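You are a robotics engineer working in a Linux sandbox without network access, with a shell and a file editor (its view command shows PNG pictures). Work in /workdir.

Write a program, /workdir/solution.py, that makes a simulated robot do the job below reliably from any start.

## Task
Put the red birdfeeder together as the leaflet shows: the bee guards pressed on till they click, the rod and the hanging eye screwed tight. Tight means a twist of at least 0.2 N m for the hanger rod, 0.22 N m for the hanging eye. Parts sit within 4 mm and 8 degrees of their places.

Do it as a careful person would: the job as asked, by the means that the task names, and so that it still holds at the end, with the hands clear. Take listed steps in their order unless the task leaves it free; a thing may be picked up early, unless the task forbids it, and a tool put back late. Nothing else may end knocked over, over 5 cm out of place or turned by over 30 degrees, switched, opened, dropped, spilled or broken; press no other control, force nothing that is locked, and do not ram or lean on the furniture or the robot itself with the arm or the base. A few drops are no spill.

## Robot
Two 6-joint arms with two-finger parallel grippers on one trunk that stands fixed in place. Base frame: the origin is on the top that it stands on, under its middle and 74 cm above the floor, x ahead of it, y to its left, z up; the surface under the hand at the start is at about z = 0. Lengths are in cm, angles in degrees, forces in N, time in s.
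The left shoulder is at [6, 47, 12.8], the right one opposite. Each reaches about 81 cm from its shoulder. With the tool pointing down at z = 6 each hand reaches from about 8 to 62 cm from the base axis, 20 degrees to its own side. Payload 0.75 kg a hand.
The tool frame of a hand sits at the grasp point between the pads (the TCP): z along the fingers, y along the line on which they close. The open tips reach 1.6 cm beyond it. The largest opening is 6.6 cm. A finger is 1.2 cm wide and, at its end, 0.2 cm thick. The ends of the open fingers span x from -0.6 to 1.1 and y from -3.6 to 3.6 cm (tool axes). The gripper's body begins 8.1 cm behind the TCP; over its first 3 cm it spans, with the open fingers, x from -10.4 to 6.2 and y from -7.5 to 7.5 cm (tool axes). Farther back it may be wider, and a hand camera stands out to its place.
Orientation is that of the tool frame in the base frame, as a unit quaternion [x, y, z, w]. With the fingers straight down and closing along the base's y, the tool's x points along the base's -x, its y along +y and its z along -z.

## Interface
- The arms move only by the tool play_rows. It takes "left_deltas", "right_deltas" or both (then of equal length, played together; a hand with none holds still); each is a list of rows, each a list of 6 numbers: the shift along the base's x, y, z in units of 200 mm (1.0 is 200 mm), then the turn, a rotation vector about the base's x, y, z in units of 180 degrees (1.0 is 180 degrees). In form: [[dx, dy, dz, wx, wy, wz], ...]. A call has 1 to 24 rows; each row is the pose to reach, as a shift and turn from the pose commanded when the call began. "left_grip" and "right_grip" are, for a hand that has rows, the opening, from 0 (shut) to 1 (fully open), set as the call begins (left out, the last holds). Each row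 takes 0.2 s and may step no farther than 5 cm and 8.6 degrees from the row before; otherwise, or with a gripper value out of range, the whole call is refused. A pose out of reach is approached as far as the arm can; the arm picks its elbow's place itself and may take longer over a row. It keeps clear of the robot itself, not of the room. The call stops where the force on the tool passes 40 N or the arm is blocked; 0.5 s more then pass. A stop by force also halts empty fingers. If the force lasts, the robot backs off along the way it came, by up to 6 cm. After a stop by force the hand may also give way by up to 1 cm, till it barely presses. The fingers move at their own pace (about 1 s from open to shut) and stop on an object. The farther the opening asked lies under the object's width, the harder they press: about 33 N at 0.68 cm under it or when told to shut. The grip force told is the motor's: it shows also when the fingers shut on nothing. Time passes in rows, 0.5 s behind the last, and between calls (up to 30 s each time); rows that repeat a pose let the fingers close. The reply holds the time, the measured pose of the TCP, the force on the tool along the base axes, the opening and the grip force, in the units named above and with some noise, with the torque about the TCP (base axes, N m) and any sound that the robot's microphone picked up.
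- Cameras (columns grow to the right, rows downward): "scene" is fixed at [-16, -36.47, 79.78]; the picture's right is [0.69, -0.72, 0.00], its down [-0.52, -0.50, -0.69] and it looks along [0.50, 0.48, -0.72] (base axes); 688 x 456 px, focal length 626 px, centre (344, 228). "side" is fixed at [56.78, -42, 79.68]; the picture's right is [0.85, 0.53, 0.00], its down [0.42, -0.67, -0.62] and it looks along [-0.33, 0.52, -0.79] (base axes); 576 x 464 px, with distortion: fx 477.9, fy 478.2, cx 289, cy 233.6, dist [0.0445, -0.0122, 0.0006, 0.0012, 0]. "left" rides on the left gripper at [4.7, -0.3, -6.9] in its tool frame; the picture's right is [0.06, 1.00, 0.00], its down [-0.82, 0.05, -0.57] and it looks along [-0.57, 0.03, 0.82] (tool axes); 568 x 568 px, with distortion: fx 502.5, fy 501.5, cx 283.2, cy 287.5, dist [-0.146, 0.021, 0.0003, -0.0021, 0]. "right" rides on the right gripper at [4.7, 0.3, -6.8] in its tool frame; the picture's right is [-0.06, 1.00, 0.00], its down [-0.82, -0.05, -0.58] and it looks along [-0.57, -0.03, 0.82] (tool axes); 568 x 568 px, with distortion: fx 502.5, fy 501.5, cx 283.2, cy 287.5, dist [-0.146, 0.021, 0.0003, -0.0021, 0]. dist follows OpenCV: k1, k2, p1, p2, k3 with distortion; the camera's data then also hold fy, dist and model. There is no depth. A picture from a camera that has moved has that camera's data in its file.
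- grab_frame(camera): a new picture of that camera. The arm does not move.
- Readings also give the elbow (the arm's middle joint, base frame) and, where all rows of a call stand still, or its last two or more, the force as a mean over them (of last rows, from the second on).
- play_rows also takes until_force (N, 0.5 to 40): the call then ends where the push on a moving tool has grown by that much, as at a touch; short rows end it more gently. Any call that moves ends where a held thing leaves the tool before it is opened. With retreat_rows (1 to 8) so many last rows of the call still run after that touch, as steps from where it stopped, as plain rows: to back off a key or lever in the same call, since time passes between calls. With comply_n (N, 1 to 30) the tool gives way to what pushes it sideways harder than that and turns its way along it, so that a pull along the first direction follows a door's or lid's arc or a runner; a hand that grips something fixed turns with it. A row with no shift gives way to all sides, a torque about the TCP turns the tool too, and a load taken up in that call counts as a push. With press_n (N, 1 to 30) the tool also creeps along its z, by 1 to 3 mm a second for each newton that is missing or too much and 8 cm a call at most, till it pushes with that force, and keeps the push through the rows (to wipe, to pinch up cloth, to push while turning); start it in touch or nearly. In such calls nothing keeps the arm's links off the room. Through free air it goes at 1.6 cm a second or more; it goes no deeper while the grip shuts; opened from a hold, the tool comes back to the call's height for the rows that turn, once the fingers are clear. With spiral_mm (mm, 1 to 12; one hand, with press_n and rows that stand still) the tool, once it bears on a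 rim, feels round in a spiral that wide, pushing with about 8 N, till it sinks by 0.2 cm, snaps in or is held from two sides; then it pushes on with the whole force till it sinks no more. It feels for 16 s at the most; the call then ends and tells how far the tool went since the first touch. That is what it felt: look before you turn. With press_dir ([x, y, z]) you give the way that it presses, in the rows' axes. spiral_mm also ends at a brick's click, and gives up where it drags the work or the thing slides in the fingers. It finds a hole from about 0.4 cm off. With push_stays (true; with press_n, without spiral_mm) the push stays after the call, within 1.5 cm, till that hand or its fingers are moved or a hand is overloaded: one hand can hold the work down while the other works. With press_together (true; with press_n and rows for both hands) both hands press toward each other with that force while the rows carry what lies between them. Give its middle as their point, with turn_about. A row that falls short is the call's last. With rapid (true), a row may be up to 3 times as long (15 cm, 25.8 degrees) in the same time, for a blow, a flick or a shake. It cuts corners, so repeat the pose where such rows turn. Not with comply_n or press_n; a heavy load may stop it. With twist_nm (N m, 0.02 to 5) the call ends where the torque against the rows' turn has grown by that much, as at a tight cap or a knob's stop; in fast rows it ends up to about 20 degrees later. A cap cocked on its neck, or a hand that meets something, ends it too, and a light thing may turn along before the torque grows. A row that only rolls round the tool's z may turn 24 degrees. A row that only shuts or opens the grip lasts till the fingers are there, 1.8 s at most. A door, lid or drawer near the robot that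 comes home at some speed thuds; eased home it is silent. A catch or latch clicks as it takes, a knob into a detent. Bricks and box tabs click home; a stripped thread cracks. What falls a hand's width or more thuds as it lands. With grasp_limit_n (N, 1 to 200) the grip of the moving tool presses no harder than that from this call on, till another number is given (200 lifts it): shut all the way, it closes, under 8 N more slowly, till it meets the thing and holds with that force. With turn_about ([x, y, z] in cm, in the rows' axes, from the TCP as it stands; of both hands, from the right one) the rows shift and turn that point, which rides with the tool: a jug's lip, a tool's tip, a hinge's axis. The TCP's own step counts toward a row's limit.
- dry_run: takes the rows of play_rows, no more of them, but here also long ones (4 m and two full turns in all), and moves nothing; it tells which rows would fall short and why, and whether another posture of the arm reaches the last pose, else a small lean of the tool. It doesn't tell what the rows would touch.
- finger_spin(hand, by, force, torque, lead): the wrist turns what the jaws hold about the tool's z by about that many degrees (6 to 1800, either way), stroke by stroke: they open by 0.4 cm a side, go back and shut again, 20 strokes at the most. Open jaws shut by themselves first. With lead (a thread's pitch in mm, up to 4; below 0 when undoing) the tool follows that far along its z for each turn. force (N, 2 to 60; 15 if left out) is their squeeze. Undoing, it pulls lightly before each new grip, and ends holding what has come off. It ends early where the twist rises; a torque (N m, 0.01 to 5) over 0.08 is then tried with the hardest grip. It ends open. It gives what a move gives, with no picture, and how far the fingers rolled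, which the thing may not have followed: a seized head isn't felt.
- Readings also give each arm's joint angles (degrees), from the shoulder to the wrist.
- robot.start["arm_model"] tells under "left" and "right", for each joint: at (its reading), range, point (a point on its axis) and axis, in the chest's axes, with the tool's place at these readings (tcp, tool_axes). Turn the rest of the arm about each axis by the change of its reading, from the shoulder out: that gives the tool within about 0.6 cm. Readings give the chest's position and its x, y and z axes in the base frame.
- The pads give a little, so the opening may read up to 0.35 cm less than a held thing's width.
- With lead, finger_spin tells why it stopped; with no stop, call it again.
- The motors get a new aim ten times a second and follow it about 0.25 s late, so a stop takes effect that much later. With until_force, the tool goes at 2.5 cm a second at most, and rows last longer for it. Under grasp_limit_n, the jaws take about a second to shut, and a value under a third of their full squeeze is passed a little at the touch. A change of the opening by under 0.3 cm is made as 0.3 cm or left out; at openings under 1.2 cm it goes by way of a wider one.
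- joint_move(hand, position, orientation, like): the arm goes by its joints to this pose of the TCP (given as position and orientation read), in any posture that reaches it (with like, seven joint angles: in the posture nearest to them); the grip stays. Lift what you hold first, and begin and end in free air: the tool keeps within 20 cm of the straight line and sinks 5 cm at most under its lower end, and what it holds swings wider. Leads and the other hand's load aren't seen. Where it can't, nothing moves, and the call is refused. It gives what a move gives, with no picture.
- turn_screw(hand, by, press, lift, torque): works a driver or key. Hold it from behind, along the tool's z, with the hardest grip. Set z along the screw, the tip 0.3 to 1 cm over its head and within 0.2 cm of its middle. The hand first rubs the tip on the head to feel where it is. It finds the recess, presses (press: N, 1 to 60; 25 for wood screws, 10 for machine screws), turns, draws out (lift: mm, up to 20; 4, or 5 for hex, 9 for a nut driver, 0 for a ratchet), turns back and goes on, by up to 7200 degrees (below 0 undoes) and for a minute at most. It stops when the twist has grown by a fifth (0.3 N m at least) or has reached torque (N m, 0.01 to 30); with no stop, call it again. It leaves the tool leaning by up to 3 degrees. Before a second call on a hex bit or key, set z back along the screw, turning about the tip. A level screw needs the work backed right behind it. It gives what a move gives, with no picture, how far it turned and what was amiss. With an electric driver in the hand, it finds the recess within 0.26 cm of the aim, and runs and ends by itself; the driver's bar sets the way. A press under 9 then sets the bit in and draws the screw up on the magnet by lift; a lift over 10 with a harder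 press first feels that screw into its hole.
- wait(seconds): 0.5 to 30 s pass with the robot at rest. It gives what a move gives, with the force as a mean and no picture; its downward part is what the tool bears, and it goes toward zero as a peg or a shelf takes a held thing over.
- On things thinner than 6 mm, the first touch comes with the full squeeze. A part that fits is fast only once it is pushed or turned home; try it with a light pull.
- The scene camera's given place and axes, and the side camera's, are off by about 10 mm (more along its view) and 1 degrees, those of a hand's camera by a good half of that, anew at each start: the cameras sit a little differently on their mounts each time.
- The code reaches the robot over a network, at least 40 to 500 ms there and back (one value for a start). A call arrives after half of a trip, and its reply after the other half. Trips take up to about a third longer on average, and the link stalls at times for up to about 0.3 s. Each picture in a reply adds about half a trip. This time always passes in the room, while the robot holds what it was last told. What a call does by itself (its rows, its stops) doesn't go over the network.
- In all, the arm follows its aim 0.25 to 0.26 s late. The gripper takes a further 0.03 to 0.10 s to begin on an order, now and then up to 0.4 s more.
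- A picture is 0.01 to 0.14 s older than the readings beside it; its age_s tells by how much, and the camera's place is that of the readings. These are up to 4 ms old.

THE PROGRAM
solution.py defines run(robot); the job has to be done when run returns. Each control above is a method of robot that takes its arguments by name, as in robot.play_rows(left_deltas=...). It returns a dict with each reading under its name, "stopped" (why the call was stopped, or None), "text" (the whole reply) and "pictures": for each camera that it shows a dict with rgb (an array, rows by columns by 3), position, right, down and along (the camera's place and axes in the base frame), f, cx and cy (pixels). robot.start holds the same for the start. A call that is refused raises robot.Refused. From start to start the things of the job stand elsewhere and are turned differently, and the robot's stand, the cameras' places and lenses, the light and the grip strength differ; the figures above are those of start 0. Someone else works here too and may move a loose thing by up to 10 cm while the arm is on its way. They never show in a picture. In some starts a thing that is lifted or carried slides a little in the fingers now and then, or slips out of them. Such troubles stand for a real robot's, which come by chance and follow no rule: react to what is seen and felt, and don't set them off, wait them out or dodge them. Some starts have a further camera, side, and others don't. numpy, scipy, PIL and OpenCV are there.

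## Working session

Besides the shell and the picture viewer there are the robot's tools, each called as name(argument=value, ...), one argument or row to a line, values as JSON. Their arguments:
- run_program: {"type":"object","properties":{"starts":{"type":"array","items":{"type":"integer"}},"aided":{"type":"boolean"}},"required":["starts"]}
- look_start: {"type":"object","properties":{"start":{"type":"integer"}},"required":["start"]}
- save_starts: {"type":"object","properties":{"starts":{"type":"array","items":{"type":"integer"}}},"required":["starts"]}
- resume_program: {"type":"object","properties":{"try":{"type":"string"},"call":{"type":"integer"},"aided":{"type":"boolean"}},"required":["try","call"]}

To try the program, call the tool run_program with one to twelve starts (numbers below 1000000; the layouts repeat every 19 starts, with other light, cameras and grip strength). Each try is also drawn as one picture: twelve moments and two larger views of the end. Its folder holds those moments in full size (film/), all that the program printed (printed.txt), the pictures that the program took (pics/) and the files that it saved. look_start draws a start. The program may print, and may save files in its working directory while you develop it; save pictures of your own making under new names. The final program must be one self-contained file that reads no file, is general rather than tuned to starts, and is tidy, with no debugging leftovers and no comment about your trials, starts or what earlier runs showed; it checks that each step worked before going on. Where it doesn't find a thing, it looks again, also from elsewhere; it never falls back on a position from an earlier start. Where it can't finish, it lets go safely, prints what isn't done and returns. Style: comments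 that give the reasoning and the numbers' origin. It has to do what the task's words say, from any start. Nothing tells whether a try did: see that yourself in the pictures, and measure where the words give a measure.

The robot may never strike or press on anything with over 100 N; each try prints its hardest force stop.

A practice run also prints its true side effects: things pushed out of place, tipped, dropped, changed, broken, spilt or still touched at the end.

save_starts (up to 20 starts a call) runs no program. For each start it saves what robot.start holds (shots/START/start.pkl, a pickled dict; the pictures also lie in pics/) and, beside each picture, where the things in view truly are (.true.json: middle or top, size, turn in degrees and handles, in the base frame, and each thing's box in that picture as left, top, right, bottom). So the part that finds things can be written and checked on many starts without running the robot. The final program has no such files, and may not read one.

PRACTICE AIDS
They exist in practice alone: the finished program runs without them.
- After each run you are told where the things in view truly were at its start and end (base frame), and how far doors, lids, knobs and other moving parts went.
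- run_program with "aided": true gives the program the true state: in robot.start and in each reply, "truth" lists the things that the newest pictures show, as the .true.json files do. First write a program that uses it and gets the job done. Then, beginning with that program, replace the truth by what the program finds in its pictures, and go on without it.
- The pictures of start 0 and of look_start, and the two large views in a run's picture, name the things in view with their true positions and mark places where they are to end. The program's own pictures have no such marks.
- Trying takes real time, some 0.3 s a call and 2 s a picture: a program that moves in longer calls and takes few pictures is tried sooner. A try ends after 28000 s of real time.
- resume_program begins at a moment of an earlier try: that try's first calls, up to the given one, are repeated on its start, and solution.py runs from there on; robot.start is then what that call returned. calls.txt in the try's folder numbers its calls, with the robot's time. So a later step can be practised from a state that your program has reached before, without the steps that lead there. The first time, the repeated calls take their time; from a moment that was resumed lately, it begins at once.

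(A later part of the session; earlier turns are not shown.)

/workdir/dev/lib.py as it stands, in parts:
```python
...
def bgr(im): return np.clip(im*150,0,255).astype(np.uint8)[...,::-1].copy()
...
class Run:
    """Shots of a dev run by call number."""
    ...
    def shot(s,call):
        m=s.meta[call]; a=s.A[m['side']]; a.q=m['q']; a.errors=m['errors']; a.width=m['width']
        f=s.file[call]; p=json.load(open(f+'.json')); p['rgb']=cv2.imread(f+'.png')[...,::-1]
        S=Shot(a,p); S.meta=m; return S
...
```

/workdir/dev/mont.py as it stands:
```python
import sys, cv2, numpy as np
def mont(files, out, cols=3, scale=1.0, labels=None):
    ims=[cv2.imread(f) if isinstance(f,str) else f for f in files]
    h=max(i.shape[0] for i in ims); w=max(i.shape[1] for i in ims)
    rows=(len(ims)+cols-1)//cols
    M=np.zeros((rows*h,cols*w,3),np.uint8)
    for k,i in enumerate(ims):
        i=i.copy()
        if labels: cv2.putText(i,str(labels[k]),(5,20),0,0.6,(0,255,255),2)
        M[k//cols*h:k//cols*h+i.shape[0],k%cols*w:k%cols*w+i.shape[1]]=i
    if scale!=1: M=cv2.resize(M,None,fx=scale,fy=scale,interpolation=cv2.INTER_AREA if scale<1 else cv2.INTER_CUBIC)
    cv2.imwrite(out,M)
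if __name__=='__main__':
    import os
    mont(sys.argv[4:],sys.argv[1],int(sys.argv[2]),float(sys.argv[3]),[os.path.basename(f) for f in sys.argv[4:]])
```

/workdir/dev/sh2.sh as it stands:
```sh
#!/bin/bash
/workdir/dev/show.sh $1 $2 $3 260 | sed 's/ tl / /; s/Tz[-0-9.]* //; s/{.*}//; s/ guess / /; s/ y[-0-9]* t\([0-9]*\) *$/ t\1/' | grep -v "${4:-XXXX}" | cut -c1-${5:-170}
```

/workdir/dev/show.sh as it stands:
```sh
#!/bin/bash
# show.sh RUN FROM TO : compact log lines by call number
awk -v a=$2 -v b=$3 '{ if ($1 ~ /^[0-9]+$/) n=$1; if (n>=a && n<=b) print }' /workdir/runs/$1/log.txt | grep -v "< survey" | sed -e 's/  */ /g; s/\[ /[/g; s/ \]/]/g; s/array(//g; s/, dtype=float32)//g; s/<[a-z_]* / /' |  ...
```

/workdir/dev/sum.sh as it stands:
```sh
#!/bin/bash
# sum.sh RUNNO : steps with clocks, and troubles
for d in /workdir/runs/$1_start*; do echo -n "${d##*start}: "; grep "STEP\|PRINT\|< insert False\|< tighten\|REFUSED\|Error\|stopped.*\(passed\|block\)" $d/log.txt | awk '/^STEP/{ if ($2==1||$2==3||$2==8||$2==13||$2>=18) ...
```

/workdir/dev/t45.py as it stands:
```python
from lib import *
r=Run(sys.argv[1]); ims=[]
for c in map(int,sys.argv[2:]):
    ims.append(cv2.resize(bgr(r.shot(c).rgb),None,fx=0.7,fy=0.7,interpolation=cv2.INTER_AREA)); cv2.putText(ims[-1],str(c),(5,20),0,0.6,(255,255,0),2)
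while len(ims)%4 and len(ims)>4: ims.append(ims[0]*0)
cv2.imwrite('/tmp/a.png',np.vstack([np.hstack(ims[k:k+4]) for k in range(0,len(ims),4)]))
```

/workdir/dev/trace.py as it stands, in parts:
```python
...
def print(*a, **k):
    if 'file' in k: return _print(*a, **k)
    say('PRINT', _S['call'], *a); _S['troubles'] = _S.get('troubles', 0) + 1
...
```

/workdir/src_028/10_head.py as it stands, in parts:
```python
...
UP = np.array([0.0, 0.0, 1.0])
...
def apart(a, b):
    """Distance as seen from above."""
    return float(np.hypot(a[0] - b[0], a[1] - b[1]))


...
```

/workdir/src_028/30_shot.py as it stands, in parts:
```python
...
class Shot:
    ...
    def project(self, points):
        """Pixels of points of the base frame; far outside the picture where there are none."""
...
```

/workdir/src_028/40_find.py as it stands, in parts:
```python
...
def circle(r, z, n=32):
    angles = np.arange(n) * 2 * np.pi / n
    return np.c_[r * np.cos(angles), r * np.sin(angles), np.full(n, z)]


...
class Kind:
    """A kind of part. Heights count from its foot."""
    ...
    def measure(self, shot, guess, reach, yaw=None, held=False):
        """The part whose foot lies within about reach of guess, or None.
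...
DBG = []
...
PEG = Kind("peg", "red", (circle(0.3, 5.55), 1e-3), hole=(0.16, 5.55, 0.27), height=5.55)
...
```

run_program(
  starts=[66,67,68,69,70,71,72,73,74,75,76,77],
  aided=true,
)

```text
start 66: the program ran to its end; ended at 979 s after 679 calls; force stops 1, the hardest at 41 N; side effects: none; picture: runs/028_start66/film.png
truly, at the start (base frame, cm): nectar dish middle [34.0, 7.0, 3.4], turned -90.0 degrees; feeder cover middle [16.2, 30.8, 1.5], turned 164.0 degrees; feeder flower middle [16.8, 6.5, 0.7], turned 49.0 degrees; feeder flower middle [27.0, -12.2, 0.7], turned -169.0 degrees; feeder flower middle [52.5, -14.6, 0.7], turned 15.0 degrees; feeder flower middle [13.2, -8.9, 0.7], turned -110.0 degrees; feeder flower middle [38.6, 21.4, 0.7], turned 136.0 degrees; ant moat middle [36.2, 37.1, 1.3], turned 83.0 degrees; bee guard middle [46.7, -17.2, 0.9], turned -14.0 degrees; bee guard middle [43.8, -24.3, 0.9], turned -12.0 degrees; bee guard middle [40.2, -6.4, 0.9], turned 32.0 degrees; bee guard middle [16.1, -15.8, 0.9], turned 105.0 degrees; bee guard middle [49.9, 15.1, 0.9], turned 101.0 degrees; hanger rod middle [45.8, 25.3, 5.5], turned 104.0 degrees; hanging eye middle [9.0, -15.8, 1.2], turned -84.0 degrees; foam sieve middle [24.0, -38.0, 1.4], turned -90.0 degrees
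truly, at the end (base frame, cm): nectar dish middle [33.4, 9.0, 3.4], turned 179.0 degrees; feeder cover middle [33.4, 9.0, 4.1], turned 41.0 degrees; feeder flower middle [38.0, 10.9, 4.4], turned -33.0 degrees; feeder flower middle [32.9, 13.9, 4.4], turned 97.0 degrees; feeder flower middle [28.5, 10.0, 4.5], turned -45.0 degrees; feeder flower middle [36.7, 5.3, 4.5], turned -159.0 degrees; feeder flower middle [30.9, 4.7, 4.5], turned 163.0 degrees; ant moat middle [33.4, 8.9, 14.0], turned -46.0 degrees; bee guard middle [33.0, 13.9, 5.5], turned -74.0 degrees; bee guard middle [28.6, 10.1, 5.5], turned -76.0 degrees; bee guard middle [38.0, 10.9, 5.5], turned -58.0 degrees; bee guard middle [36.7, 5.2, 5.5], turned 58.0 degrees; bee guard middle [30.9, 4.7, 5.5], turned -34.0 degrees; hanger rod middle [33.4, 9.0, 11.0], turned -29.0 degrees; hanging eye middle [33.4, 9.0, 17.9], turned -123.0 degrees; juicing bowl middle [39.5, -41.3, 3.1], turned -90.0 degrees

start 67: the program ran to its end; ended at 1026 s after 627 calls; force stops 1, the hardest at 40 N; side effects: none; picture: runs/028_start67/film.png
truly, at the start (base frame, cm): nectar dish middle [35.2, 6.5, 3.4], turned -84.0 degrees; feeder cover middle [21.4, 29.8, 1.5], turned -46.0 degrees; feeder flower middle [16.4, -18.4, 0.7], turned 24.0 degrees; feeder flower middle [12.1, -3.1, 0.7], turned 94.0 degrees; feeder flower middle [13.6, 4.2, 0.7], turned -148.0 degrees; feeder flower middle [9.3, -25.4, 0.7], turned -136.0 degrees; feeder flower middle [20.7, -6.5, 0.7], turned 77.0 degrees; ant moat middle [38.0, 30.6, 1.3], turned -105.0 degrees; bee guard middle [31.0, -14.2, 0.9], turned -153.0 degrees; bee guard middle [25.1, -11.2, 0.9], turned -43.0 degrees; bee guard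 middle [49.0, 12.5, 0.9], turned -111.0 degrees; bee guard middle [45.2, -21.9, 0.9], turned 28.0 degrees; bee guard middle [33.1, -19.8, 0.9], turned -47.0 degrees; hanger rod middle [49.0, 21.9, 5.5], turned 116.0 degrees; hanging eye middle [37.4, -12.7, 1.2], turned -155.0 degrees; birdfeeder leaflet middle [63.9, 15.6, 13.3], turned -93.0 degrees
truly, at the end (base frame, cm): nectar dish middle [35.3, 7.0, 3.4], turned -134.0 degrees; feeder cover middle [35.3, 6.9, 4.1], turned -112.0 degrees; feeder flower middle [32.2, 3.1, 4.5], turned -38.0 degrees; feeder flower middle [35.6, 11.9, 4.4], turned 72.0 degrees; feeder flower middle [37.9, 2.7, 4.5], turned -153.0 degrees; feeder flower middle [30.7, 8.8, 4.4], turned 158.0 degrees; feeder flower middle [40.1, 8.1, 4.5], turned 55.0 degrees; ant moat middle [35.4, 6.9, 14.0], turned -176.0 degrees; bee guard middle [35.6, 11.9, 5.5], turned 34.0 degrees; bee guard middle [40.2, 8.1, 5.5], turned -58.0 degrees; bee guard middle [38.0, 2.7, 5.5], turned -115.0 degrees; bee guard middle [30.7, 8.8, 5.5], turned 6.0 degrees; bee guard middle [32.1, 3.1, 5.5], turned -84.0 degrees; hanger rod middle [35.3, 7.0, 11.0], turned -8.0 degrees; hanging eye middle [35.3, 7.0, 17.9], turned 112.0 degrees; juicing bowl middle [39.5, -41.3, 3.1], turned -90.0 degrees

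start 68: the program ran to its end; ended at 896 s after 645 calls; force stops 0; side effects: none; picture: runs/028_start68/film.png
truly, at the start (base frame, cm): nectar dish middle [34.0, 2.0, 3.4], turned -90.0 degrees; feeder cover middle [23.8, 23.1, 1.5], turned 74.0 degrees; feeder flower middle [19.3, 9.2, 0.7], turned -27.0 degrees; feeder flower middle [32.1, -11.9, 0.7], turned -168.0 degrees; feeder flower middle [42.2, -22.0, 0.7], turned 15.0 degrees; feeder flower middle [51.6, -25.1, 0.7], turned 118.0 degrees; feeder flower middle [17.6, -22.3, 0.7], turned 11.0 degrees; ant moat middle [46.7, 39.3, 1.3], turned 13.0 degrees; bee guard middle [49.5, -18.2, 0.9], turned -26.0 degrees; bee guard middle [13.9, -6.8, 0.9], turned -136.0 degrees; bee guard middle [49.7, 5.4, 0.9], turned -177.0 degrees; bee guard middle [44.0, -31.3, 0.9], turned 166.0 degrees; bee guard middle [49.4, -2.7, 0.9], turned 85.0 degrees; hanger rod middle [40.0, 20.8, 5.5], turned 80.0 degrees; hanging eye middle [30.4, -21.3, 1.2], turned 171.0 degrees; juicing bowl middle [39.5, -46.4, 3.1], turned -90.0 degrees
truly, at the end (base frame, cm): nectar dish middle [30.6, 5.5, 3.4], turned 167.0 degrees; feeder cover middle [30.6, 5.4, 4.1], turned 14.0 degrees; feeder flower middle [35.6, 5.1, 4.5], turned -116.0 degrees; feeder flower middle [32.4, 10.0, 4.4], turned -150.0 degrees; feeder flower middle [26.8, 8.5, 4.5], turned -27.0 degrees; feeder flower middle [26.4, 2.7, 4.5], turned 73.0 degrees; feeder flower middle [31.8, 0.6, 4.5], turned -40.0 degrees; ant moat middle [30.6, 5.4, 14.0], turned -75.0 degrees; bee guard middle [26.4, 2.7, 5.5], turned -80.0 degrees; bee guard middle [35.6, 5.1, 5.5], turned 167.0 degrees; bee guard middle [32.4, 10.0, 5.5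], turned 121.0 degrees; bee guard middle [31.8, 0.5, 5.5], turned 147.0 degrees; bee guard middle [26.8, 8.6, 5.5], turned 36.0 degrees; hanger rod middle [30.6, 5.5, 11.0], turned -13.0 degrees; hanging eye middle [30.6, 5.4, 17.9], turned 93.0 degrees; juicing bowl middle [39.5, -46.4, 3.1], turned -90.0 degrees

start 69: the program ran to its end; ended at 850 s after 661 calls; force stops 1, the hardest at 40 N; side effects: none; picture: runs/028_start69/film.png
truly, at the start (base frame, cm): nectar dish middle [34.6, 7.0, 3.4], turned -93.0 degrees; feeder cover middle [21.1, 29.9, 1.5], turned 160.0 degrees; feeder flower middle [19.9, 12.0, 0.7], turned 164.0 degrees; feeder flower middle [17.9, -3.1, 0.7], turned 158.0 degrees; feeder flower middle [32.9, -29.3, 0.7], turned -173.0 degrees; feeder flower middle [30.9, -13.3, 0.7], turned -44.0 degrees; feeder flower middle [55.0, -25.3, 0.7], turned -122.0 degrees; ant moat middle [37.7, 40.2, 1.3], turned -38.0 degrees; bee guard middle [10.8, -4.0, 0.9], turned -62.0 degrees; bee guard middle [43.7, -8.2, 0.9], turned 72.0 degrees; bee guard middle [25.9, -20.2, 0.9], turned 172.0 degrees; bee guard middle [20.4, -18.4, 0.9], turned 61.0 degrees; bee guard middle [25.9, -8.2, 0.9], turned -98.0 degrees; hanger rod middle [45.6, 26.1, 5.5], turned 108.0 degrees; hanging eye middle [41.3, -22.4, 1.2], turned 170.0 degrees; birdfeeder leaflet middle [61.6, 1.6, 13.3], turned -91.0 degrees
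truly, at the end (base frame, cm): nectar dish middle [34.1, 7.3, 3.4], turned -144.0 degrees; feeder cover middle [34.2, 7.3, 4.1], turned 98.0 degrees; feeder flower middle [35.1, 12.2, 4.5], turned 130.0 degrees; feeder flower middle [39.2, 8.0, 4.5], turned 135.0 degrees; feeder flower middle [29.9, 9.7, 4.5], turned 167.0 degrees; feeder flower middle [36.4, 2.9, 4.5], turned 161.0 degrees; feeder flower middle [30.6, 3.9, 4.5], turned -162.0 degrees; ant moat middle [34.1, 7.3, 14.0], turned -125.0 degrees; bee guard middle [35.1, 12.3, 5.5], turned -69.0 degrees; bee guard middle [36.4, 2.8, 5.5], turned 99.0 degrees; bee guard middle [30.6, 3.9, 5.5], turned 121.0 degrees; bee guard middle [29.8, 9.7, 5.5], turned 38.0 degrees; bee guard middle [39.2, 8.0, 5.5], turned -119.0 degrees; hanger rod middle [34.1, 7.3, 11.0], turned 13.0 degrees; hanging eye middle [34.1, 7.3, 17.9], turned 98.0 degrees; juicing bowl middle [39.5, -41.3, 3.1], turned -90.0 degrees

start 70: the program ran to its end; ended at 1025 s after 695 calls; force stops 0; side effects: none; picture: runs/028_start70/film.png
truly, at the start (base frame, cm): nectar dish middle [28.7, -1.3, 3.4], turned -5.0 degrees; feeder cover middle [30.4, 22.8, 1.5], turned 103.0 degrees; feeder flower middle [10.2, -26.8, 0.7], turned 92.0 degrees; feeder flower middle [33.3, -18.2, 0.7], turned 66.0 degrees; feeder flower middle [49.2, -23.8, 0.7], turned -89.0 degrees; feeder flower middle [36.2, -28.2, 0.7], turned -30.0 degrees; feeder flower middle [13.0, -19.9, 0.7], turned -147.0 degrees; ant moat middle [45.0, 1.2, 1.3], turned -68.0 degrees; bee guard middle [30.3, -36.8, 0.9], turned 19.0 degrees; bee guard middle [25.7, -17.7, 0.9], turned 49.0 degrees; bee guard middle [42.1, -16.3, 0.9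], turned -77.0 degrees; bee guard middle [50.4, -5.7, 0.9], turned -113.0 degrees; bee guard middle [27.3, -29.3, 0.9], turned 75.0 degrees; hanger rod middle [44.7, 14.8, 5.5], turned 104.0 degrees; hanging eye middle [7.0, -9.5, 1.2], turned 38.0 degrees; blue square cover middle [42.5, 46.5, 1.9], turned -65.0 degrees
truly, at the end (base frame, cm): nectar dish middle [26.7, 2.5, 3.4], turned -51.0 degrees; feeder cover middle [26.7, 2.6, 4.1], turned 28.0 degrees; feeder flower middle [31.5, 3.5, 4.5], turned 152.0 degrees; feeder flower middle [27.3, 7.5, 4.5], turned 5.0 degrees; feeder flower middle [22.2, 4.6, 4.4], turned -101.0 degrees; feeder flower middle [23.3, -1.1, 4.4], turned -63.0 degrees; feeder flower middle [29.0, -1.8, 4.4], turned 96.0 degrees; ant moat middle [26.7, 2.6, 14.0], turned -152.0 degrees; bee guard middle [22.1, 4.7, 5.5], turned 2.0 degrees; bee guard middle [31.6, 3.5, 5.5], turned -13.0 degrees; bee guard middle [27.3, 7.5, 5.5], turned -124.0 degrees; bee guard middle [29.0, -1.8, 5.5], turned -161.0 degrees; bee guard middle [23.2, -1.1, 5.5], turned 30.0 degrees; hanger rod middle [26.7, 2.5, 11.0], turned 18.0 degrees; hanging eye middle [26.7, 2.5, 17.9], turned 66.0 degrees; purple arched cover middle [34.1, 46.4, 1.9], turned -140.0 degrees

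start 71: the program ran to its end; ended at 837 s after 593 calls; force stops 1, the hardest at 40 N; side effects: none; picture: runs/028_start71/film.png
truly, at the start (base frame, cm): nectar dish middle [35.5, 16.4, 3.4], turned -89.0 degrees; feeder cover middle [26.9, 40.7, 1.5], turned 35.0 degrees; feeder flower middle [12.0, -14.2, 0.7], turned -130.0 degrees; feeder flower middle [27.7, -6.4, 0.7], turned -84.0 degrees; feeder flower middle [16.9, 6.1, 0.7], turned 86.0 degrees; feeder flower middle [17.3, 23.0, 0.7], turned 4.0 degrees; feeder flower middle [20.1, -7.8, 0.7], turned -113.0 degrees; ant moat middle [49.7, 52.0, 1.3], turned -100.0 degrees; bee guard middle [35.3, -2.8, 0.9], turned 5.0 degrees; bee guard middle [27.6, -19.7, 0.9], turned -57.0 degrees; bee guard middle [31.9, -15.5, 0.9], turned 54.0 degrees; bee guard middle [33.3, 3.0, 0.9], turned 56.0 degrees; bee guard middle [50.4, 24.7, 0.9], turned -125.0 degrees; hanger rod middle [46.9, 35.0, 5.5], turned 122.0 degrees; hanging eye middle [44.3, -4.6, 1.2], turned -34.0 degrees; foam sieve middle [24.0, -28.0, 1.4], turned -90.0 degrees
truly, at the end (base frame, cm): nectar dish middle [34.6, 17.0, 3.4], turned -139.0 degrees; feeder cover middle [34.6, 17.0, 4.1], turned -48.0 degrees; feeder flower middle [35.5, 21.9, 4.5], turned -128.0 degrees; feeder flower middle [36.6, 12.5, 4.5], turned -104.0 degrees; feeder flower middle [30.9, 13.7, 4.5], turned 61.0 degrees; feeder flower middle [30.3, 19.5, 4.5], turned 1.0 degrees; feeder flower middle [39.5, 17.5, 4.5], turned -135.0 degrees; ant moat middle [34.7, 17.0, 14.0], turned -164.0 degrees; bee guard middle [35.6, 21.9, 5.5], turned -28.0 degrees; bee guard middle [30.8, 13.6, 5.5], turned -53.0 degrees; bee guard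 middle [30.2, 19.5, 5.5], turned 19.0 degrees; bee guard middle [36.6, 12.4, 5.5], turned 18.0 degrees; bee guard middle [39.5, 17.5, 5.5], turned -132.0 degrees; hanger rod middle [34.6, 17.0, 11.0], turned 30.0 degrees; hanging eye middle [34.6, 16.9, 17.9], turned 109.0 degrees; juicer base middle [34.0, -58.0, 7.6], turned -90.0 degrees

start 72: the program ran to its end; ended at 955 s after 697 calls; force stops 0; side effects: none; picture: runs/028_start72/film.png
truly, at the start (base frame, cm): nectar dish middle [25.9, 9.6, 3.4], turned -106.0 degrees; feeder cover middle [23.5, 33.0, 1.5], turned 10.0 degrees; feeder flower middle [13.8, -7.4, 0.7], turned -90.0 degrees; feeder flower middle [20.0, -17.1, 0.7], turned 130.0 degrees; feeder flower middle [52.3, -19.1, 0.7], turned 88.0 degrees; feeder flower middle [47.5, -2.7, 0.7], turned -28.0 degrees; feeder flower middle [45.5, 9.2, 0.7], turned 63.0 degrees; ant moat middle [37.8, 32.9, 1.3], turned 94.0 degrees; bee guard middle [36.4, -5.6, 0.9], turned -27.0 degrees; bee guard middle [42.3, 25.8, 0.9], turned -142.0 degrees; bee guard middle [27.7, -27.0, 0.9], turned 88.0 degrees; bee guard middle [14.3, -27.0, 0.9], turned 129.0 degrees; bee guard middle [43.5, -22.7, 0.9], turned 40.0 degrees; hanger rod middle [48.1, 23.9, 5.5], turned 78.0 degrees; hanging eye middle [32.2, -15.9, 1.2], turned -123.0 degrees; red round cover middle [34.0, 47.5, 1.9], turned -90.0 degrees
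truly, at the end (base frame, cm): nectar dish middle [24.8, 9.7, 3.4], turned 18.0 degrees; feeder cover middle [24.9, 9.7, 4.1], turned 121.0 degrees; feeder flower middle [22.9, 5.1, 4.4], turned 63.0 degrees; feeder flower middle [28.6, 6.4, 4.4], turned -88.0 degrees; feeder flower middle [29.1, 12.2, 4.5], turned -100.0 degrees; feeder flower middle [23.8, 14.5, 4.5], turned 112.0 degrees; feeder flower middle [19.9, 10.1, 4.5], turned -153.0 degrees; ant moat middle [24.8, 9.7, 14.0], turned 55.0 degrees; bee guard middle [23.8, 14.6, 5.5], turned 105.0 degrees; bee guard middle [22.9, 5.1, 5.5], turned -44.0 degrees; bee guard middle [28.6, 6.4, 5.5], turned -117.0 degrees; bee guard middle [19.9, 10.1, 5.5], turned -93.0 degrees; bee guard middle [29.2, 12.2, 5.5], turned 166.0 degrees; hanger rod middle [24.8, 9.7, 11.0], turned 158.0 degrees; hanging eye middle [24.8, 9.7, 17.9], turned 98.0 degrees; red round cover middle [34.0, 47.5, 1.9], turned -90.0 degrees

start 73: the program ran to its end; ended at 850 s after 663 calls; force stops 0; side effects: none; picture: runs/028_start73/film.png
truly, at the start (base frame, cm): nectar dish middle [36.4, 1.0, 3.4], turned -75.0 degrees; feeder cover middle [16.4, 30.8, 1.5], turned 18.0 degrees; feeder flower middle [17.9, -2.4, 0.7], turned 42.0 degrees; feeder flower middle [12.2, -10.6, 0.7], turned -39.0 degrees; feeder flower middle [37.6, -18.4, 0.7], turned 178.0 degrees; feeder flower middle [18.2, -18.6, 0.7], turned -9.0 degrees; feeder flower middle [15.7, -32.2, 0.7], turned -75.0 degrees; ant moat middle [31.9, 27.9, 1.3], turned -172.0 degrees; bee guard middle [21.4, -24.8, 0.9], turned -172.0 degrees; bee guard middle [9.1, -20.6, 0.9], turned 124.0 degrees; bee guard middle [47.4, -24.3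, 0.9], turned -123.0 degrees; bee guard middle [44.8, -17.6, 0.9], turned 12.0 degrees; bee guard middle [34.0, -30.3, 0.9], turned 7.0 degrees; hanger rod middle [47.0, 17.2, 5.5], turned 51.0 degrees; hanging eye middle [31.9, -17.0, 1.2], turned -167.0 degrees; juicing bowl middle [39.5, -41.3, 3.1], turned -90.0 degrees
truly, at the end (base frame, cm): nectar dish middle [31.9, 5.1, 3.4], turned -119.0 degrees; feeder cover middle [32.0, 5.1, 4.1], turned 6.0 degrees; feeder flower middle [36.8, 4.0, 4.5], turned 11.0 degrees; feeder flower middle [34.5, 9.4, 4.4], turned -52.0 degrees; feeder flower middle [28.7, 8.8, 4.4], turned -165.0 degrees; feeder flower middle [32.5, 0.2, 4.5], turned -51.0 degrees; feeder flower middle [27.4, 3.1, 4.4], turned 156.0 degrees; ant moat middle [32.0, 5.0, 14.0], turned 120.0 degrees; bee guard middle [34.5, 9.4, 5.5], turned 9.0 degrees; bee guard middle [36.9, 4.0, 5.5], turned -155.0 degrees; bee guard middle [27.4, 3.1, 5.5], turned -152.0 degrees; bee guard middle [32.5, 0.1, 5.5], turned -4.0 degrees; bee guard middle [28.7, 8.8, 5.5], turned -8.0 degrees; hanger rod middle [31.9, 5.1, 11.0], turned -21.0 degrees; hanging eye middle [31.9, 5.1, 17.9], turned 75.0 degrees; juicing bowl middle [39.5, -41.3, 3.1], turned -90.0 degrees

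start 74: the program ran to its end; ended at 1181 s after 694 calls; force stops 0; side effects: none; picture: runs/028_start74/film.png
truly, at the start (base frame, cm): nectar dish middle [28.8, 17.2, 3.4], turned -88.0 degrees; feeder cover middle [30.7, 43.5, 1.5], turned 13.0 degrees; feeder flower middle [18.7, -4.8, 0.7], turned -30.0 degrees; feeder flower middle [29.8, -20.2, 0.7], turned 110.0 degrees; feeder flower middle [32.4, -3.7, 0.7], turned -28.0 degrees; feeder flower middle [22.9, -11.9, 0.7], turned 117.0 degrees; feeder flower middle [41.9, -17.4, 0.7], turned 7.0 degrees; ant moat middle [45.2, 46.8, 1.3], turned -103.0 degrees; bee guard middle [12.4, -14.6, 0.9], turned -41.0 degrees; bee guard middle [34.3, 2.0, 0.9], turned 88.0 degrees; bee guard middle [50.0, 20.6, 0.9], turned 106.0 degrees; bee guard middle [48.4, -5.9, 0.9], turned -16.0 degrees; bee guard middle [40.3, -9.6, 0.9], turned -149.0 degrees; hanger rod middle [44.3, 38.2, 5.5], turned 122.0 degrees; hanging eye middle [44.8, 0.5, 1.2], turned 150.0 degrees; juicing bowl middle [39.5, -31.3, 3.1], turned -90.0 degrees
truly, at the end (base frame, cm): nectar dish middle [26.5, 18.1, 3.4], turned -84.0 degrees; feeder cover middle [26.4, 18.2, 4.1], turned -12.0 degrees; feeder flower middle [25.4, 13.3, 4.4], turned -11.0 degrees; feeder flower middle [30.7, 15.7, 4.5], turned 67.0 degrees; feeder flower middle [21.5, 17.7, 4.4], turned -10.0 degrees; feeder flower middle [30.1, 21.5, 4.5], turned 147.0 degrees; feeder flower middle [24.4, 22.7, 4.4], turned 26.0 degrees; ant moat middle [26.5, 18.1, 14.0], turned -169.0 degrees; bee guard middle [30.1, 21.5, 5.5], turned 10.0 degrees; bee guard middle [21.5, 17.7, 5.5], turned 94.0 degrees; bee guard middle [25.4, 13.3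, 5.5], turned 128.0 degrees; bee guard middle [24.4, 22.8, 5.5], turned 20.0 degrees; bee guard middle [30.8, 15.7, 5.5], turned -116.0 degrees; hanger rod middle [26.5, 18.1, 11.0], turned 81.0 degrees; hanging eye middle [26.5, 18.2, 17.9], turned -65.0 degrees; juicer base middle [34.0, -58.0, 7.6], turned -90.0 degrees

start 75: the program ran to its end; ended at 1625 s after 791 calls; force stops 0; side effects: none; picture: runs/028_start75/film.png
truly, at the start (base frame, cm): nectar dish middle [21.1, 15.8, 3.4], turned 10.0 degrees; feeder cover middle [29.7, 39.1, 1.5], turned -116.0 degrees; feeder flower middle [44.5, -18.4, 0.7], turned 174.0 degrees; feeder flower middle [32.5, -2.7, 0.7], turned -29.0 degrees; feeder flower middle [8.2, -8.7, 0.7], turned -104.0 degrees; feeder flower middle [12.0, 0.5, 0.7], turned 108.0 degrees; feeder flower middle [34.9, -9.3, 0.7], turned -27.0 degrees; ant moat middle [57.9, 45.3, 1.3], turned -63.0 degrees; bee guard middle [45.3, -12.7, 0.9], turned 82.0 degrees; bee guard middle [51.6, -10.1, 0.9], turned -97.0 degrees; bee guard middle [21.9, -15.2, 0.9], turned 6.0 degrees; bee guard middle [23.8, -2.7, 0.9], turned -51.0 degrees; bee guard middle [38.5, 10.9, 0.9], turned 115.0 degrees; hanger rod middle [45.8, 22.7, 5.5], turned 57.0 degrees; hanging eye middle [44.7, 0.5, 1.2], turned -85.0 degrees; foam sieve middle [24.0, -28.0, 1.4], turned -90.0 degrees
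truly, at the end (base frame, cm): nectar dish middle [20.4, 16.8, 3.4], turned 13.0 degrees; feeder cover middle [20.3, 16.9, 4.1], turned -141.0 degrees; feeder flower middle [20.5, 11.9, 4.5], turned -135.0 degrees; feeder flower middle [15.6, 15.1, 4.5], turned -37.0 degrees; feeder flower middle [17.4, 20.0, 5.4], turned -33.0 degrees; feeder flower middle [23.0, 21.1, 4.5], turned 122.0 degrees; feeder flower middle [25.1, 15.5, 4.5], turned -22.0 degrees; ant moat middle [57.9, 45.3, 1.3], turned -63.0 degrees; bee guard middle [45.3, -12.7, 0.9], turned 82.0 degrees; bee guard middle [51.6, -10.1, 0.9], turned -97.0 degrees; bee guard middle [21.9, -15.2, 0.9], turned 6.0 degrees; bee guard middle [23.8, -2.7, 0.9], turned -51.0 degrees; bee guard middle [38.5, 10.9, 0.9], turned 115.0 degrees; hanger rod middle [45.8, 22.7, 5.5], turned 57.0 degrees; hanging eye middle [44.7, 0.5, 1.2], turned -85.0 degrees; juicer base middle [34.0, -58.0, 7.6], turned -90.0 degrees

start 76: the program ran to its end; ended at 1057 s after 694 calls; force stops 0; side effects: none; picture: runs/028_start76/film.png
truly, at the start (base frame, cm): nectar dish middle [28.1, 19.8, 3.4], turned -5.0 degrees; feeder cover middle [35.0, 43.7, 1.5], turned 90.0 degrees; feeder flower middle [19.9, 4.1, 0.7], turned -107.0 degrees; feeder flower middle [53.5, -11.8, 0.7], turned -121.0 degrees; feeder flower middle [40.1, -12.5, 0.7], turned -47.0 degrees; feeder flower middle [46.6, -3.1, 0.7], turned -19.0 degrees; feeder flower middle [38.8, -5.3, 0.7], turned -101.0 degrees; ant moat middle [51.4, 45.4, 1.3], turned 118.0 degrees; bee guard middle [31.4, 5.7, 0.9], turned -106.0 degrees; bee guard middle [18.1, -3.0, 0.9], turned -1.0 degrees; bee guard middle [26.8,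 -13.6, 0.9], turned -170.0 degrees; bee guard middle [42.7, -19.5, 0.9], turned 169.0 degrees; bee guard middle [32.5, -10.8, 0.9], turned -152.0 degrees; hanger rod middle [46.8, 28.6, 5.5], turned 54.0 degrees; hanging eye middle [39.7, 3.8, 1.2], turned 116.0 degrees; foam sieve middle [24.0, -28.0, 1.4], turned -90.0 degrees
truly, at the end (base frame, cm): nectar dish middle [26.2, 21.2, 3.4], turned -80.0 degrees; feeder cover middle [26.2, 21.2, 4.1], turned -14.0 degrees; feeder flower middle [30.4, 18.5, 4.5], turned -154.0 degrees; feeder flower middle [21.3, 20.8, 4.4], turned -135.0 degrees; feeder flower middle [30.0, 24.3, 4.5], turned -60.0 degrees; feeder flower middle [25.0, 16.4, 4.5], turned -65.0 degrees; feeder flower middle [24.4, 25.7, 4.5], turned -139.0 degrees; ant moat middle [26.3, 21.2, 14.0], turned 51.0 degrees; bee guard middle [21.3, 20.8, 5.5], turned 175.0 degrees; bee guard middle [25.1, 16.3, 5.5], turned -51.0 degrees; bee guard middle [24.4, 25.8, 5.5], turned 124.0 degrees; bee guard middle [30.1, 24.4, 5.5], turned 134.0 degrees; bee guard middle [30.5, 18.5, 5.5], turned 141.0 degrees; hanger rod middle [26.2, 21.2, 11.0], turned -55.0 degrees; hanging eye middle [26.3, 21.2, 17.9], turned 118.0 degrees; juicer base middle [34.0, -58.0, 7.6], turned -90.0 degrees

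start 77: the program ran to its end; ended at 848 s after 646 calls; force stops 0; side effects: none; picture: runs/028_start77/film.png
truly, at the start (base frame, cm): nectar dish middle [41.0, -7.7, 3.4], turned -95.0 degrees; feeder cover middle [22.7, 21.8, 1.5], turned 22.0 degrees; feeder flower middle [30.1, -27.3, 0.7], turned 89.0 degrees; feeder flower middle [42.0, -37.3, 0.7], turned -94.0 degrees; feeder flower middle [29.1, -35.6, 0.7], turned 16.0 degrees; feeder flower middle [26.4, -4.3, 0.7], turned -27.0 degrees; feeder flower middle [20.6, 0.4, 0.7], turned 0.0 degrees; ant moat middle [46.6, 21.0, 1.3], turned -180.0 degrees; bee guard middle [21.7, -35.8, 0.9], turned -17.0 degrees; bee guard middle [5.8, -8.5, 0.9], turned -159.0 degrees; bee guard middle [21.7, -28.2, 0.9], turned -124.0 degrees; bee guard middle [46.0, -31.8, 0.9], turned -87.0 degrees; bee guard middle [39.5, -29.4, 0.9], turned 79.0 degrees; hanger rod middle [34.4, 7.5, 5.5], turned 72.0 degrees; hanging eye middle [51.2, -27.9, 1.2], turned -84.0 degrees; blue square cover middle [42.5, 46.5, 1.9], turned -65.0 degrees
truly, at the end (base frame, cm): nectar dish middle [36.4, -11.0, 3.4], turned -174.0 degrees; feeder cover middle [36.4, -11.1, 4.1], turned -102.0 degrees; feeder flower middle [40.9, -9.0, 4.4], turned 6.0 degrees; feeder flower middle [35.9, -6.1, 4.4], turned -127.0 degrees; feeder flower middle [39.8, -14.7, 4.5], turned -65.0 degrees; feeder flower middle [31.6, -10.1, 4.4], turned -41.0 degrees; feeder flower middle [34.0, -15.4, 4.5], turned -104.0 degrees; ant moat middle [36.4, -11.0, 14.0], turned 61.0 degrees; bee guard middle [39.8, -14.8, 5.5], turned -95.0 degrees; bee guard middle [41.0, -9.0, 5.5], turned -76.0 degrees; bee guard middle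 [31.5, -10.0, 5.5], turned 156.0 degrees; bee guard middle [35.9, -6.1, 5.5], turned -140.0 degrees; bee guard middle [33.9, -15.4, 5.5], turned 15.0 degrees; hanger rod middle [36.4, -11.0, 11.0], turned -66.0 degrees; hanging eye middle [36.4, -11.0, 17.9], turned -166.0 degrees; purple arched cover middle [34.1, 46.4, 1.9], turned -140.0 degrees
```

```bash
cd /workdir; dev/sum.sh 028 700
```

```text
66: [1@50][3@79][8@204][13@324] {  374 524 l push<press_guard [28.52  8.02  8.01] tl [0.6 0.1] y-60 F [-0.5 -1.5  3.6] Tz-0.05 w0.00   stops so far: 1, the hardest at 41 N stopped in row 4 (left hand): the force on the tool passed its limit at 41 N (the readings are from after the stop); the commanded pose is now the measured one} {378 the bee guard didn't click.}[18@414] tF tF tT[19@531][20@553] tT {678 The feeder is put together.}[21@678]

67: [1@47][3@72][8@193][13@322] {  368 588 l push<press_guard [30.98  4.07  7.94] tl [-0.2  0.3] y-60 F [-0.4  1.5 -0.4] Tz0.01 w0.00   heard: snap stops so far: 1, the hardest at 40 N stopped in row 4 (left hand): the force on the tool passed its limit at 40 N (the readings are from after the stop); the commanded pose is now the measured one}[18@386] tT[19@476][20@497] tT {626 The feeder is put together.}[21@626]

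68: [1@37] {48 the left arm was stopped on its way.}[3@100] {185 the flower has moved in the fingers.}[8@241][13@361][18@425] miss tT[19@511][20@538] tT {644 The feeder is put together.}[21@644]

69: [1@37][3@66][8@203][13@347] {  408 520 l push<press_guard [35.24  2.77  7.92] tl [ 0.7 -0. ] y-60 F [-2.2  4.4 -0.3] Tz0.02 w0.00   heard: snap stops so far: 1, the hardest at 40 N stopped in row 5 (left hand): the force on the tool passed its limit at 40 N (the readings are from after the stop); the commanded pose is now the measured one}[18@412] miss tT[19@512][20@536] tT {660 The feeder is put together.}[21@660]

70: [1@37][3@80][8@210][13@334][18@403] tT[19@490] {505 the rod's top isn't where it was.}[20@548] tT {694 The feeder is put together.}[21@694]

71: [1@37][3@62][8@177][13@322] {  345 474 l ease<press_guard [37.51 20.19  7.88] tl [-0.8  0.4] y-45 F [-0.4  0.   2.8] Tz-0.02 w0.03   stops so far: 1, the hardest at 40 N stopped in row 1 (left hand): the force on the tool passed its limit at 40 N (the readings are from after the stop); the commanded pose is now the measured one}[18@385] tT[19@474][20@495] tT {592 The feeder is put together.}[21@592]

72: [1@37][3@65] {150 the flower isn't where it was.}[8@210][13@357][18@426] tF tT[19@539][20@561] tT {696 The feeder is put together.}[21@696]

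73: [1@50][3@92] {141 the flower isn't where it was.}[8@225][13@344][18@408] tT[19@499][20@519] tT {662 The feeder is put together.}[21@662]

74: [1@37][3@62] {77 the flower has moved in the fingers.} {106 the flower has moved in the fingers.}[8@231][13@381][18@436] tT[19@529][20@557] tT {693 The feeder is put together.}[21@693]

75: [1@37][3@61] {174 the flower isn't on its peg.} {268 no flower is to be seen.} {342 no flower is to be seen.} {416 no flower is to be seen.} {490 no flower is to be seen.} {564 no flower is to be seen.} {638 no flower is to be seen.} {712 no flower is to be seen.} {786 no flower is to be seen.} {786 Not done: flower 5, bee guard 1, bee guard 2, bee guard 3, bee guard 4, bee guard 5, pressing bee guard 1, pressing bee guard 2, pressing bee guard 3, pressing bee guard 4, pressing bee guard 5, the rod, the moat, the eye}[8@786]

76: [1@37][3@65] {84 the flower has moved in the fingers.} {233 the flower isn't where it was.}[8@287][13@420][18@472] tF tT[19@570][20@595] tT {693 The feeder is put together.}[21@693]

77: [1@37][3@102][8@208] {259 the fingers didn't close on the bee guard as they should.} {268 the bee guard isn't where it was.}[13@341][18@405] tT[19@504][20@547] tT {645 The feeder is put together.}[21@645]
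```

```bash
cd /workdir && dev/sh2.sh 028_start75 148 176 "XXXX" 200; cd dev; python3 t45.py 028_start75 $(grep -o "MEAS [0-9]* \(sight\|inspect\)" ../runs/028_start75/log.txt | awk '$2>150 && $2<180 {print $2}' | uniq)
```

```text
 148 277 l travel [22.09 14.95 18.61] [-11.8 20.5] y-60 F [-1.6 3.5 -0.6] w6.55 
 MEAS 149 inspect stud [21.56 15.85 -0.] -> [-0.09 0.04] body:0.73 probe:3.33 T[20.8 15.9 0.] t0
 inspect ([1, 0, 0, 1, 1]), [('pegs', [0.65, -0.01, -0.01, 0.38, 0.59], [0., 0., 0., 0., 0.], [0.29, 0.31, 0.23, 0.3 , 0.34])])
STEP 6 fit_on_peg call 149 clock 277.4
> pick 149 left flower[8.68 -8.63 0.] lean0
 150 282 l travel [8.45 -9.08 7.14] [0.3 -0.1] y-120 F [0. -1.2 0.9] w6.55 
 MEAS 152 pick flower [8.68 -8.63 0.] -> [-0.02 0.05] hole:0.64,0.92 probe:1.11 T[8.2 -8.7 0.] t0
 153 285 l approach [8.97 -9.24 3.79] [-0. -2.] y-120 F [0.9 -7.1 -1.] w5.45 
 154 287 l nod [9.01 -8.97 2.89] [0.1 -1.1] y-120 F [-0.5 1.6 1.2] w5.45 
 155 288 l nod [9.01 -8.97 2.56] [0.1 -1.1] y-120 F [0.1 0.8 2.2] w5.45 
 156 290 l aim [8.71 -8.76 2.3] [-0.8 -0.2] y-120 F [-0.4 3.5 0.8] w5.45 
 157 291 l aim [8.47 -8.84 2.14] [-1.3 -0.3] y-120 F [-0.5 1.2 0.5] w5.45 
 158 292 l nod [8.5 -9.01 2.12] [-1.4 -0.8] y-120 F [-0.8 -1.4 1.] w5.45 
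 159 294 l grip [8.45 -8.98 2.09] [-1.5 -0.6] y-119 F [-0.8 2.7 1.7] w3.33 
 MEAS 160 pick flower held [8.66 -8.58 0.] -> [-0.01 0.03] held:0.74 T[8.2 -8.7 0.] t0
 161 296 l lift [8.49 -8.99 3.73] [-1.4 -0.3] y-119 F [-0.1 -0.3 -1.8] w3.33 foot [8.74 -8.52 1.63] T[8.3 -8.7 1.6] t0
> sight 161 left [18.82 20.13 -0.] lean0
 162 300 l travel [19.78 18.72 9.73] [-0.2 0.8] y-60 F [0.8 -2.3 0.8] w3.33 foot [19.51 19.25 7.65] T[18.7 19.1 7.4] t3
 MEAS 163 sight flower held [19.45 19.26 7.59] -> [0. -0.03] held:0.73 T[18.7 19.2 7.4] t3
 MEAS 163 sight peg [18.82 20.13 -0.] -> [-0.13 -0.56] hole:0.63,0.90 probe:577.24 T[20.8 15.9 0.] t0
> insert 163 left [18.69 19.58 5.55] lean0
 164 302 l approach [19.12 18.88 9.09] [0.9 -2.2] y-60 F [2.1 -2. -0.1] w3.33 foot [18.89 19.3 6.99] T[18.1 19.2 6.8] t1
 165 304 l nod [19.06 19.04 8.03] [0.3 -0.7] y-60 F [-0.2 0.2 1.2] w3.33 foot [18.81 19.52 5.94] T[18. 19.4 5.8] t1
 166 305 l nod [19.12 18.88 7.33] [-0.1 0.4] y-60 F [1.8 -1. 11.2] w3.35 foot [18.86 19.39 5.25] T[18. 19.5 4.2] t30
 167 310 l wiggle [18.85 19.27 6.86] [-0.9 1.8] y-61 F [1.3 -1.2 6.9] w3.33 foot [18.56 19.84 4.8] T[17.7 20. 3.6] t48
 168 311 l nod [19.05 18.95 6.59] [-0.8 1.8] y-60 F [2.2 -1.6 21.8] w3.33 foot [18.76 19.52 4.53] T[17.9 19.7 3.3] t61
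 169 315 l wiggle [18.99 19.27 6.23] [-1.4 3.] y-60 F [2.7 -0.6 16.5] w3.20 foot [18.68 19.89 4.18] T[17.7 20. 3.4] t66
 insert True
 170 317 l ease [18.96 19.26 6.23] [-1.4 2.9] y-60 F [0.7 -0.2 0.2] w3.20 foot [18.65 19.87 4.18] T[17.7 20. 3.4] t66
 171 318 l nod [18.96 19.23 6.33] [-1.5 2.8] y-60 F [0.4 -0.4 -1.9] w5.40 foot [18.64 19.83 4.28] T[17.6 20. 3.1] t65
 172 320 l release [19.04 19.08 11.28] [-1.5 2.9] y-60 F [-1.3 0. -1.3] w5.40 
> inspect 172 left
 173 322 l travel [21.98 15.1 18.66] [-11.6 20.2] y-60 F [-1.7 2.5 -0.9] w6.60 
 MEAS 174 inspect stud [21.47 15.89 -0.] -> [-0.42 0.86] body:0.67 probe:3.33 T[20.4 16.8 0.] t0
 inspect ([1, 0, 0, 1, 1]), [('pegs', [0.66, -0.01, 0.01, 0.45, 0.6], [0., 0., 0., 0., 0.], [0.25, 0.24, -0. , 0.41, 0.37])])
PRINT 174 Trouble: the flower isn't on its peg.
> recover 174
 175 325 l ease [21.96 15.05 18.67] [-11.7 20.3] y-60 F [0.3 -2.2 0.6] w6.60 
 176 326 l grip [21.96 15.05 18.66] [-11.7 20.3] y-60 F [0.6 -1.6 0.9] w6.60 
```

View /tmp/a.png

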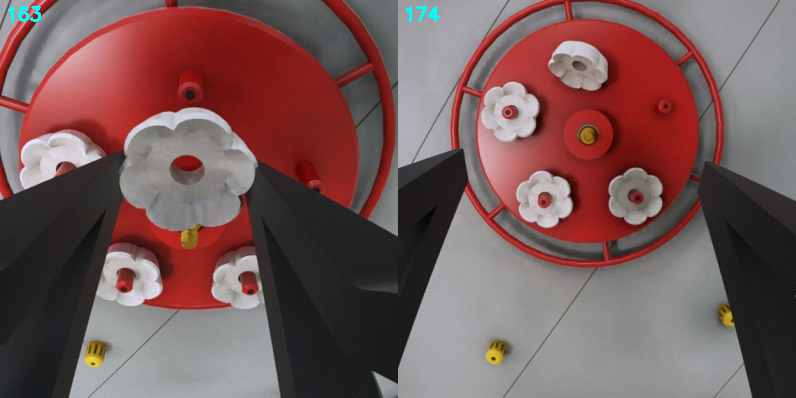

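```bash
cd /workdir/dev && cat t42.py; cat > t68.py <<'E'
from lib import *
r=Run('028_start75'); S=r.shot(163); I=r.shot(149)
g=np.array([18.82,20.13,0]); m=np.array([18.69,19.58,0])
ims=[]
for s in (S,I):
    im=cv2.resize(bgr(s.rgb),None,fx=3,fy=3,interpolation=cv2.INTER_CUBIC)
    for p,col in ((g,(255,255,0)),(m,(0,255,0))):
        px=(s.project(p+circle(.16,5.55))+0.5)*3-0.5; cv2.polylines(im,[px.astype(np.int32)],True,col,1)
    c=(s.project(g+5.55*UP)*3).astype(int); ims.append(im[max(c[1]-250,0):max(c[1]-250,0)+500,c[0]-250:c[0]+250])
    for k in (1,): print(PEG.measure(s,g,0.9), s.c)
cv2.imwrite('/tmp/a.png',np.hstack(ims))
E
OMP_NUM_THREADS=1 python3 t68.py | cut -c1-60,300-; grep "CAL\|< survey" ../runs/028_start75/log.txt | cut -c1-420; grep "MEAS.*sight peg" ../runs/028_start75/log.txt | cut -c1-150
```

```text
from lib import *
import lib
G=vars(lib)
r=Run(sys.argv[1]); ims=[]
for c in map(int,sys.argv[2:]):
    S=r.shot(c); im=cv2.resize(bgr(S.rgb),None,fx=2,fy=2,interpolation=cv2.INTER_CUBIC)
    for (k,guess,reach,yaw,held) in r.meta[c].get('meas',[]):
        K=G[k]; p=K.measure(S,guess,reach,yaw,held)
        pl=p.place if p else guess
        shape=([circle(*K.hole[:2])] if K.hole else [])+(K.body[0] if K.body else [])
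        for piece in shape:
            px=S.project(pl+piece@turn([0,0,p.yaw if p else yaw or 0]).T)*2+0.5
            cv2.polylines(im,[cv2.convexHull((px*8).astype(np.int32))],True,(255,255,0) if p else (255,0,255),1,cv2.LINE_AA,3)
    ims.append(im[0:760,318:818])
cv2.imwrite('/tmp/a.png',np.hstack(ims))
Part(kind=Kind(name='peg', colour='red', probe=(array([[ 0.3
       [ 0.29,  0.06,  5.55],
       [ 0.28,  0.11,  5.55],
       [ 0.25,  0.17,  5.55],
       [ 0.21,  0.21,  5.55],
       [ 0.17,  0.25,  5.55],
       [ 0.11,  0.28,  5.55],
       [ 0.06,  0.29,  5.55],
       [ 0.  ,  0.3 ,  5.55],
       [-0.06,  0.29,  5.55],
       [-0.11,  0.28,  5.55],
       [-0.17,  0.25,  5.55],
       [-0.21,  0.21,  5.55],
       [-0.25,  0.17,  5.55],
       [-0.28,  0.11,  5.55],
       [-0.29,  0.06,  5.55],
       [-0.3 ,  0.  ,  5.55],
       [-0.29, -0.06,  5.55],
       [-0.28, -0.11,  5.55],
       [-0.25, -0.17,  5.55],
       [-0.21, -0.21,  5.55],
       [-0.17, -0.25,  5.55],
       [-0.11, -0.28,  5.55],
       [-0.06, -0.29,  5.55],
       [-0.  , -0.3 ,  5.55],
       [ 0.06, -0.29,  5.55],
       [ 0.11, -0.28,  5.55],
       [ 0.17, -0.25,  5.55],
       [ 0.21, -0.21,  5.55],
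       [ 0.25, -0.17,  5.55],
       [ 0.28, -0.11,  5.55],
       [ 0.29, -0.06,  5.55]]), 0.001), body=None, hole=(0.116.6 ]
Part(kind=Kind(name='peg', colour='red', probe=(array([[ 0.3
       [ 0.29,  0.06,  5.55],
       [ 0.28,  0.11,  5.55],
       [ 0.25,  0.17,  5.55],
       [ 0.21,  0.21,  5.55],
       [ 0.17,  0.25,  5.55],
       [ 0.11,  0.28,  5.55],
       [ 0.06,  0.29,  5.55],
       [ 0.  ,  0.3 ,  5.55],
       [-0.06,  0.29,  5.55],
       [-0.11,  0.28,  5.55],
       [-0.17,  0.25,  5.55],
       [-0.21,  0.21,  5.55],
       [-0.25,  0.17,  5.55],
       [-0.28,  0.11,  5.55],
       [-0.29,  0.06,  5.55],
       [-0.3 ,  0.  ,  5.55],
       [-0.29, -0.06,  5.55],
       [-0.28, -0.11,  5.55],
       [-0.25, -0.17,  5.55],
       [-0.21, -0.21,  5.55],
       [-0.17, -0.25,  5.55],
       [-0.11, -0.28,  5.55],
       [-0.06, -0.29,  5.55],
       [-0.  , -0.3 ,  5.55],
       [ 0.06, -0.29,  5.55],
       [ 0.11, -0.28,  5.55],
       [ 0.17, -0.25,  5.55],
       [ 0.21, -0.21,  5.55],
       [ 0.25, -0.17,  5.55],
       [ 0.28, -0.11,  5.55],
       [ 0.29, -0.06,  5.55]]), 0.001), body=None, hole=(0.17.03]
CAL [23 37]
CAL [31 40]
< survey ([array([ 1.34,  0.52, -0.67, -3.  , -2.45, -1.96, -0.05,  0.06, -0.04, -0.13,  0.07,  0.35, -0.37, -0.22,  0.19,  0.09,  0.  ]), array([-0.3 ,  0.15,  0.28, -0.71, -0.42,  0.63,  0.04, -0.16,  0.04,  0.13,  0.08,  0.47,  0.12,  1.2 ,  0.52, -0.12, -0.34])], [('cover', array([30.68, 39.11]), 2), ('moat', array([58.89, 45.03]), 1), ('dish', array([21.8, 15.8]), 6), ('bee guard', array([39.22, 10.8 ]), 7), ('e
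```

View /tmp/a.png

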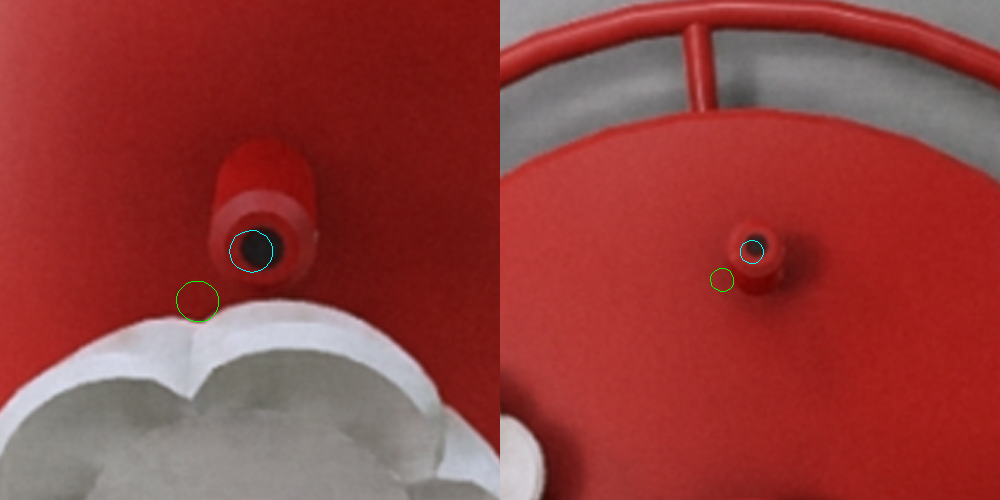

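```bash
cd /workdir/dev && cat > t69.py <<'E'
from lib import *
P2=Kind("peg","black",(circle(0.05,5.55),0.3),body=([circle(0.16,5.55)],0.2),height=5.55)
rows=[]
for d in sorted(glob.glob('/workdir/runs/02[358]_start*')):
    r=Run(d.split('/')[-1])
    for c,m in r.meta.items():
        for (k,guess,reach,yaw,held) in m.get('meas',[]):
            if k!='PEG': continue
            S=r.shot(c); a=PEG.measure(S,guess,0.45); DBG.clear(); b=P2.measure(S,guess,0.9)
            rows.append((d[-11:],c,m['load'][0],apart(a.place,guess) if a else -1,apart(b.place,guess) if b else -1,apart(a.place,b.place) if a and b else -1,DBG[0][2],DBG[-1][2]))
A=np.array([r[3:] for r in rows]); print(len(A)); print(np.percentile(A,[0,1,5,50,95,99,100],axis=0))
for r in rows:
    if r[5]>0.05 or r[5]<0 or r[4]>0.35 or r[6]<0.4: print(r[:3],np.array(r[3:]))
E
OMP_NUM_THREADS=1 python3 t69.py
```

```text
361
[[0.01 0.   0.   0.31 1.53]
 [0.01 0.01 0.   0.39 2.12]
 [0.02 0.02 0.   0.44 2.28]
 [0.09 0.08 0.01 0.6  2.98]
 [0.18 0.17 0.02 0.78 3.33]
 [0.24 0.25 0.03 0.81 3.33]
 [0.57 0.3  0.64 0.84 3.33]]
('023_start42', 117, 'flower') [0.05 0.04 0.01 0.38 2.04]
('023_start42', 256, 'bee guard') [0.09 0.11 0.03 0.35 2.11]
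('023_start45', 90, 'flower') [0.14 0.14 0.01 0.38 2.21]
('025_start58', 228, 'bee guard') [0.05 0.04 0.   0.31 1.53]
('028_start75', 163, 'flower') [0.57 0.08 0.64 0.76 3.33]
('028_start77', 331, 'bee guard') [0.09 0.09 0.01 0.39 2.36]
```

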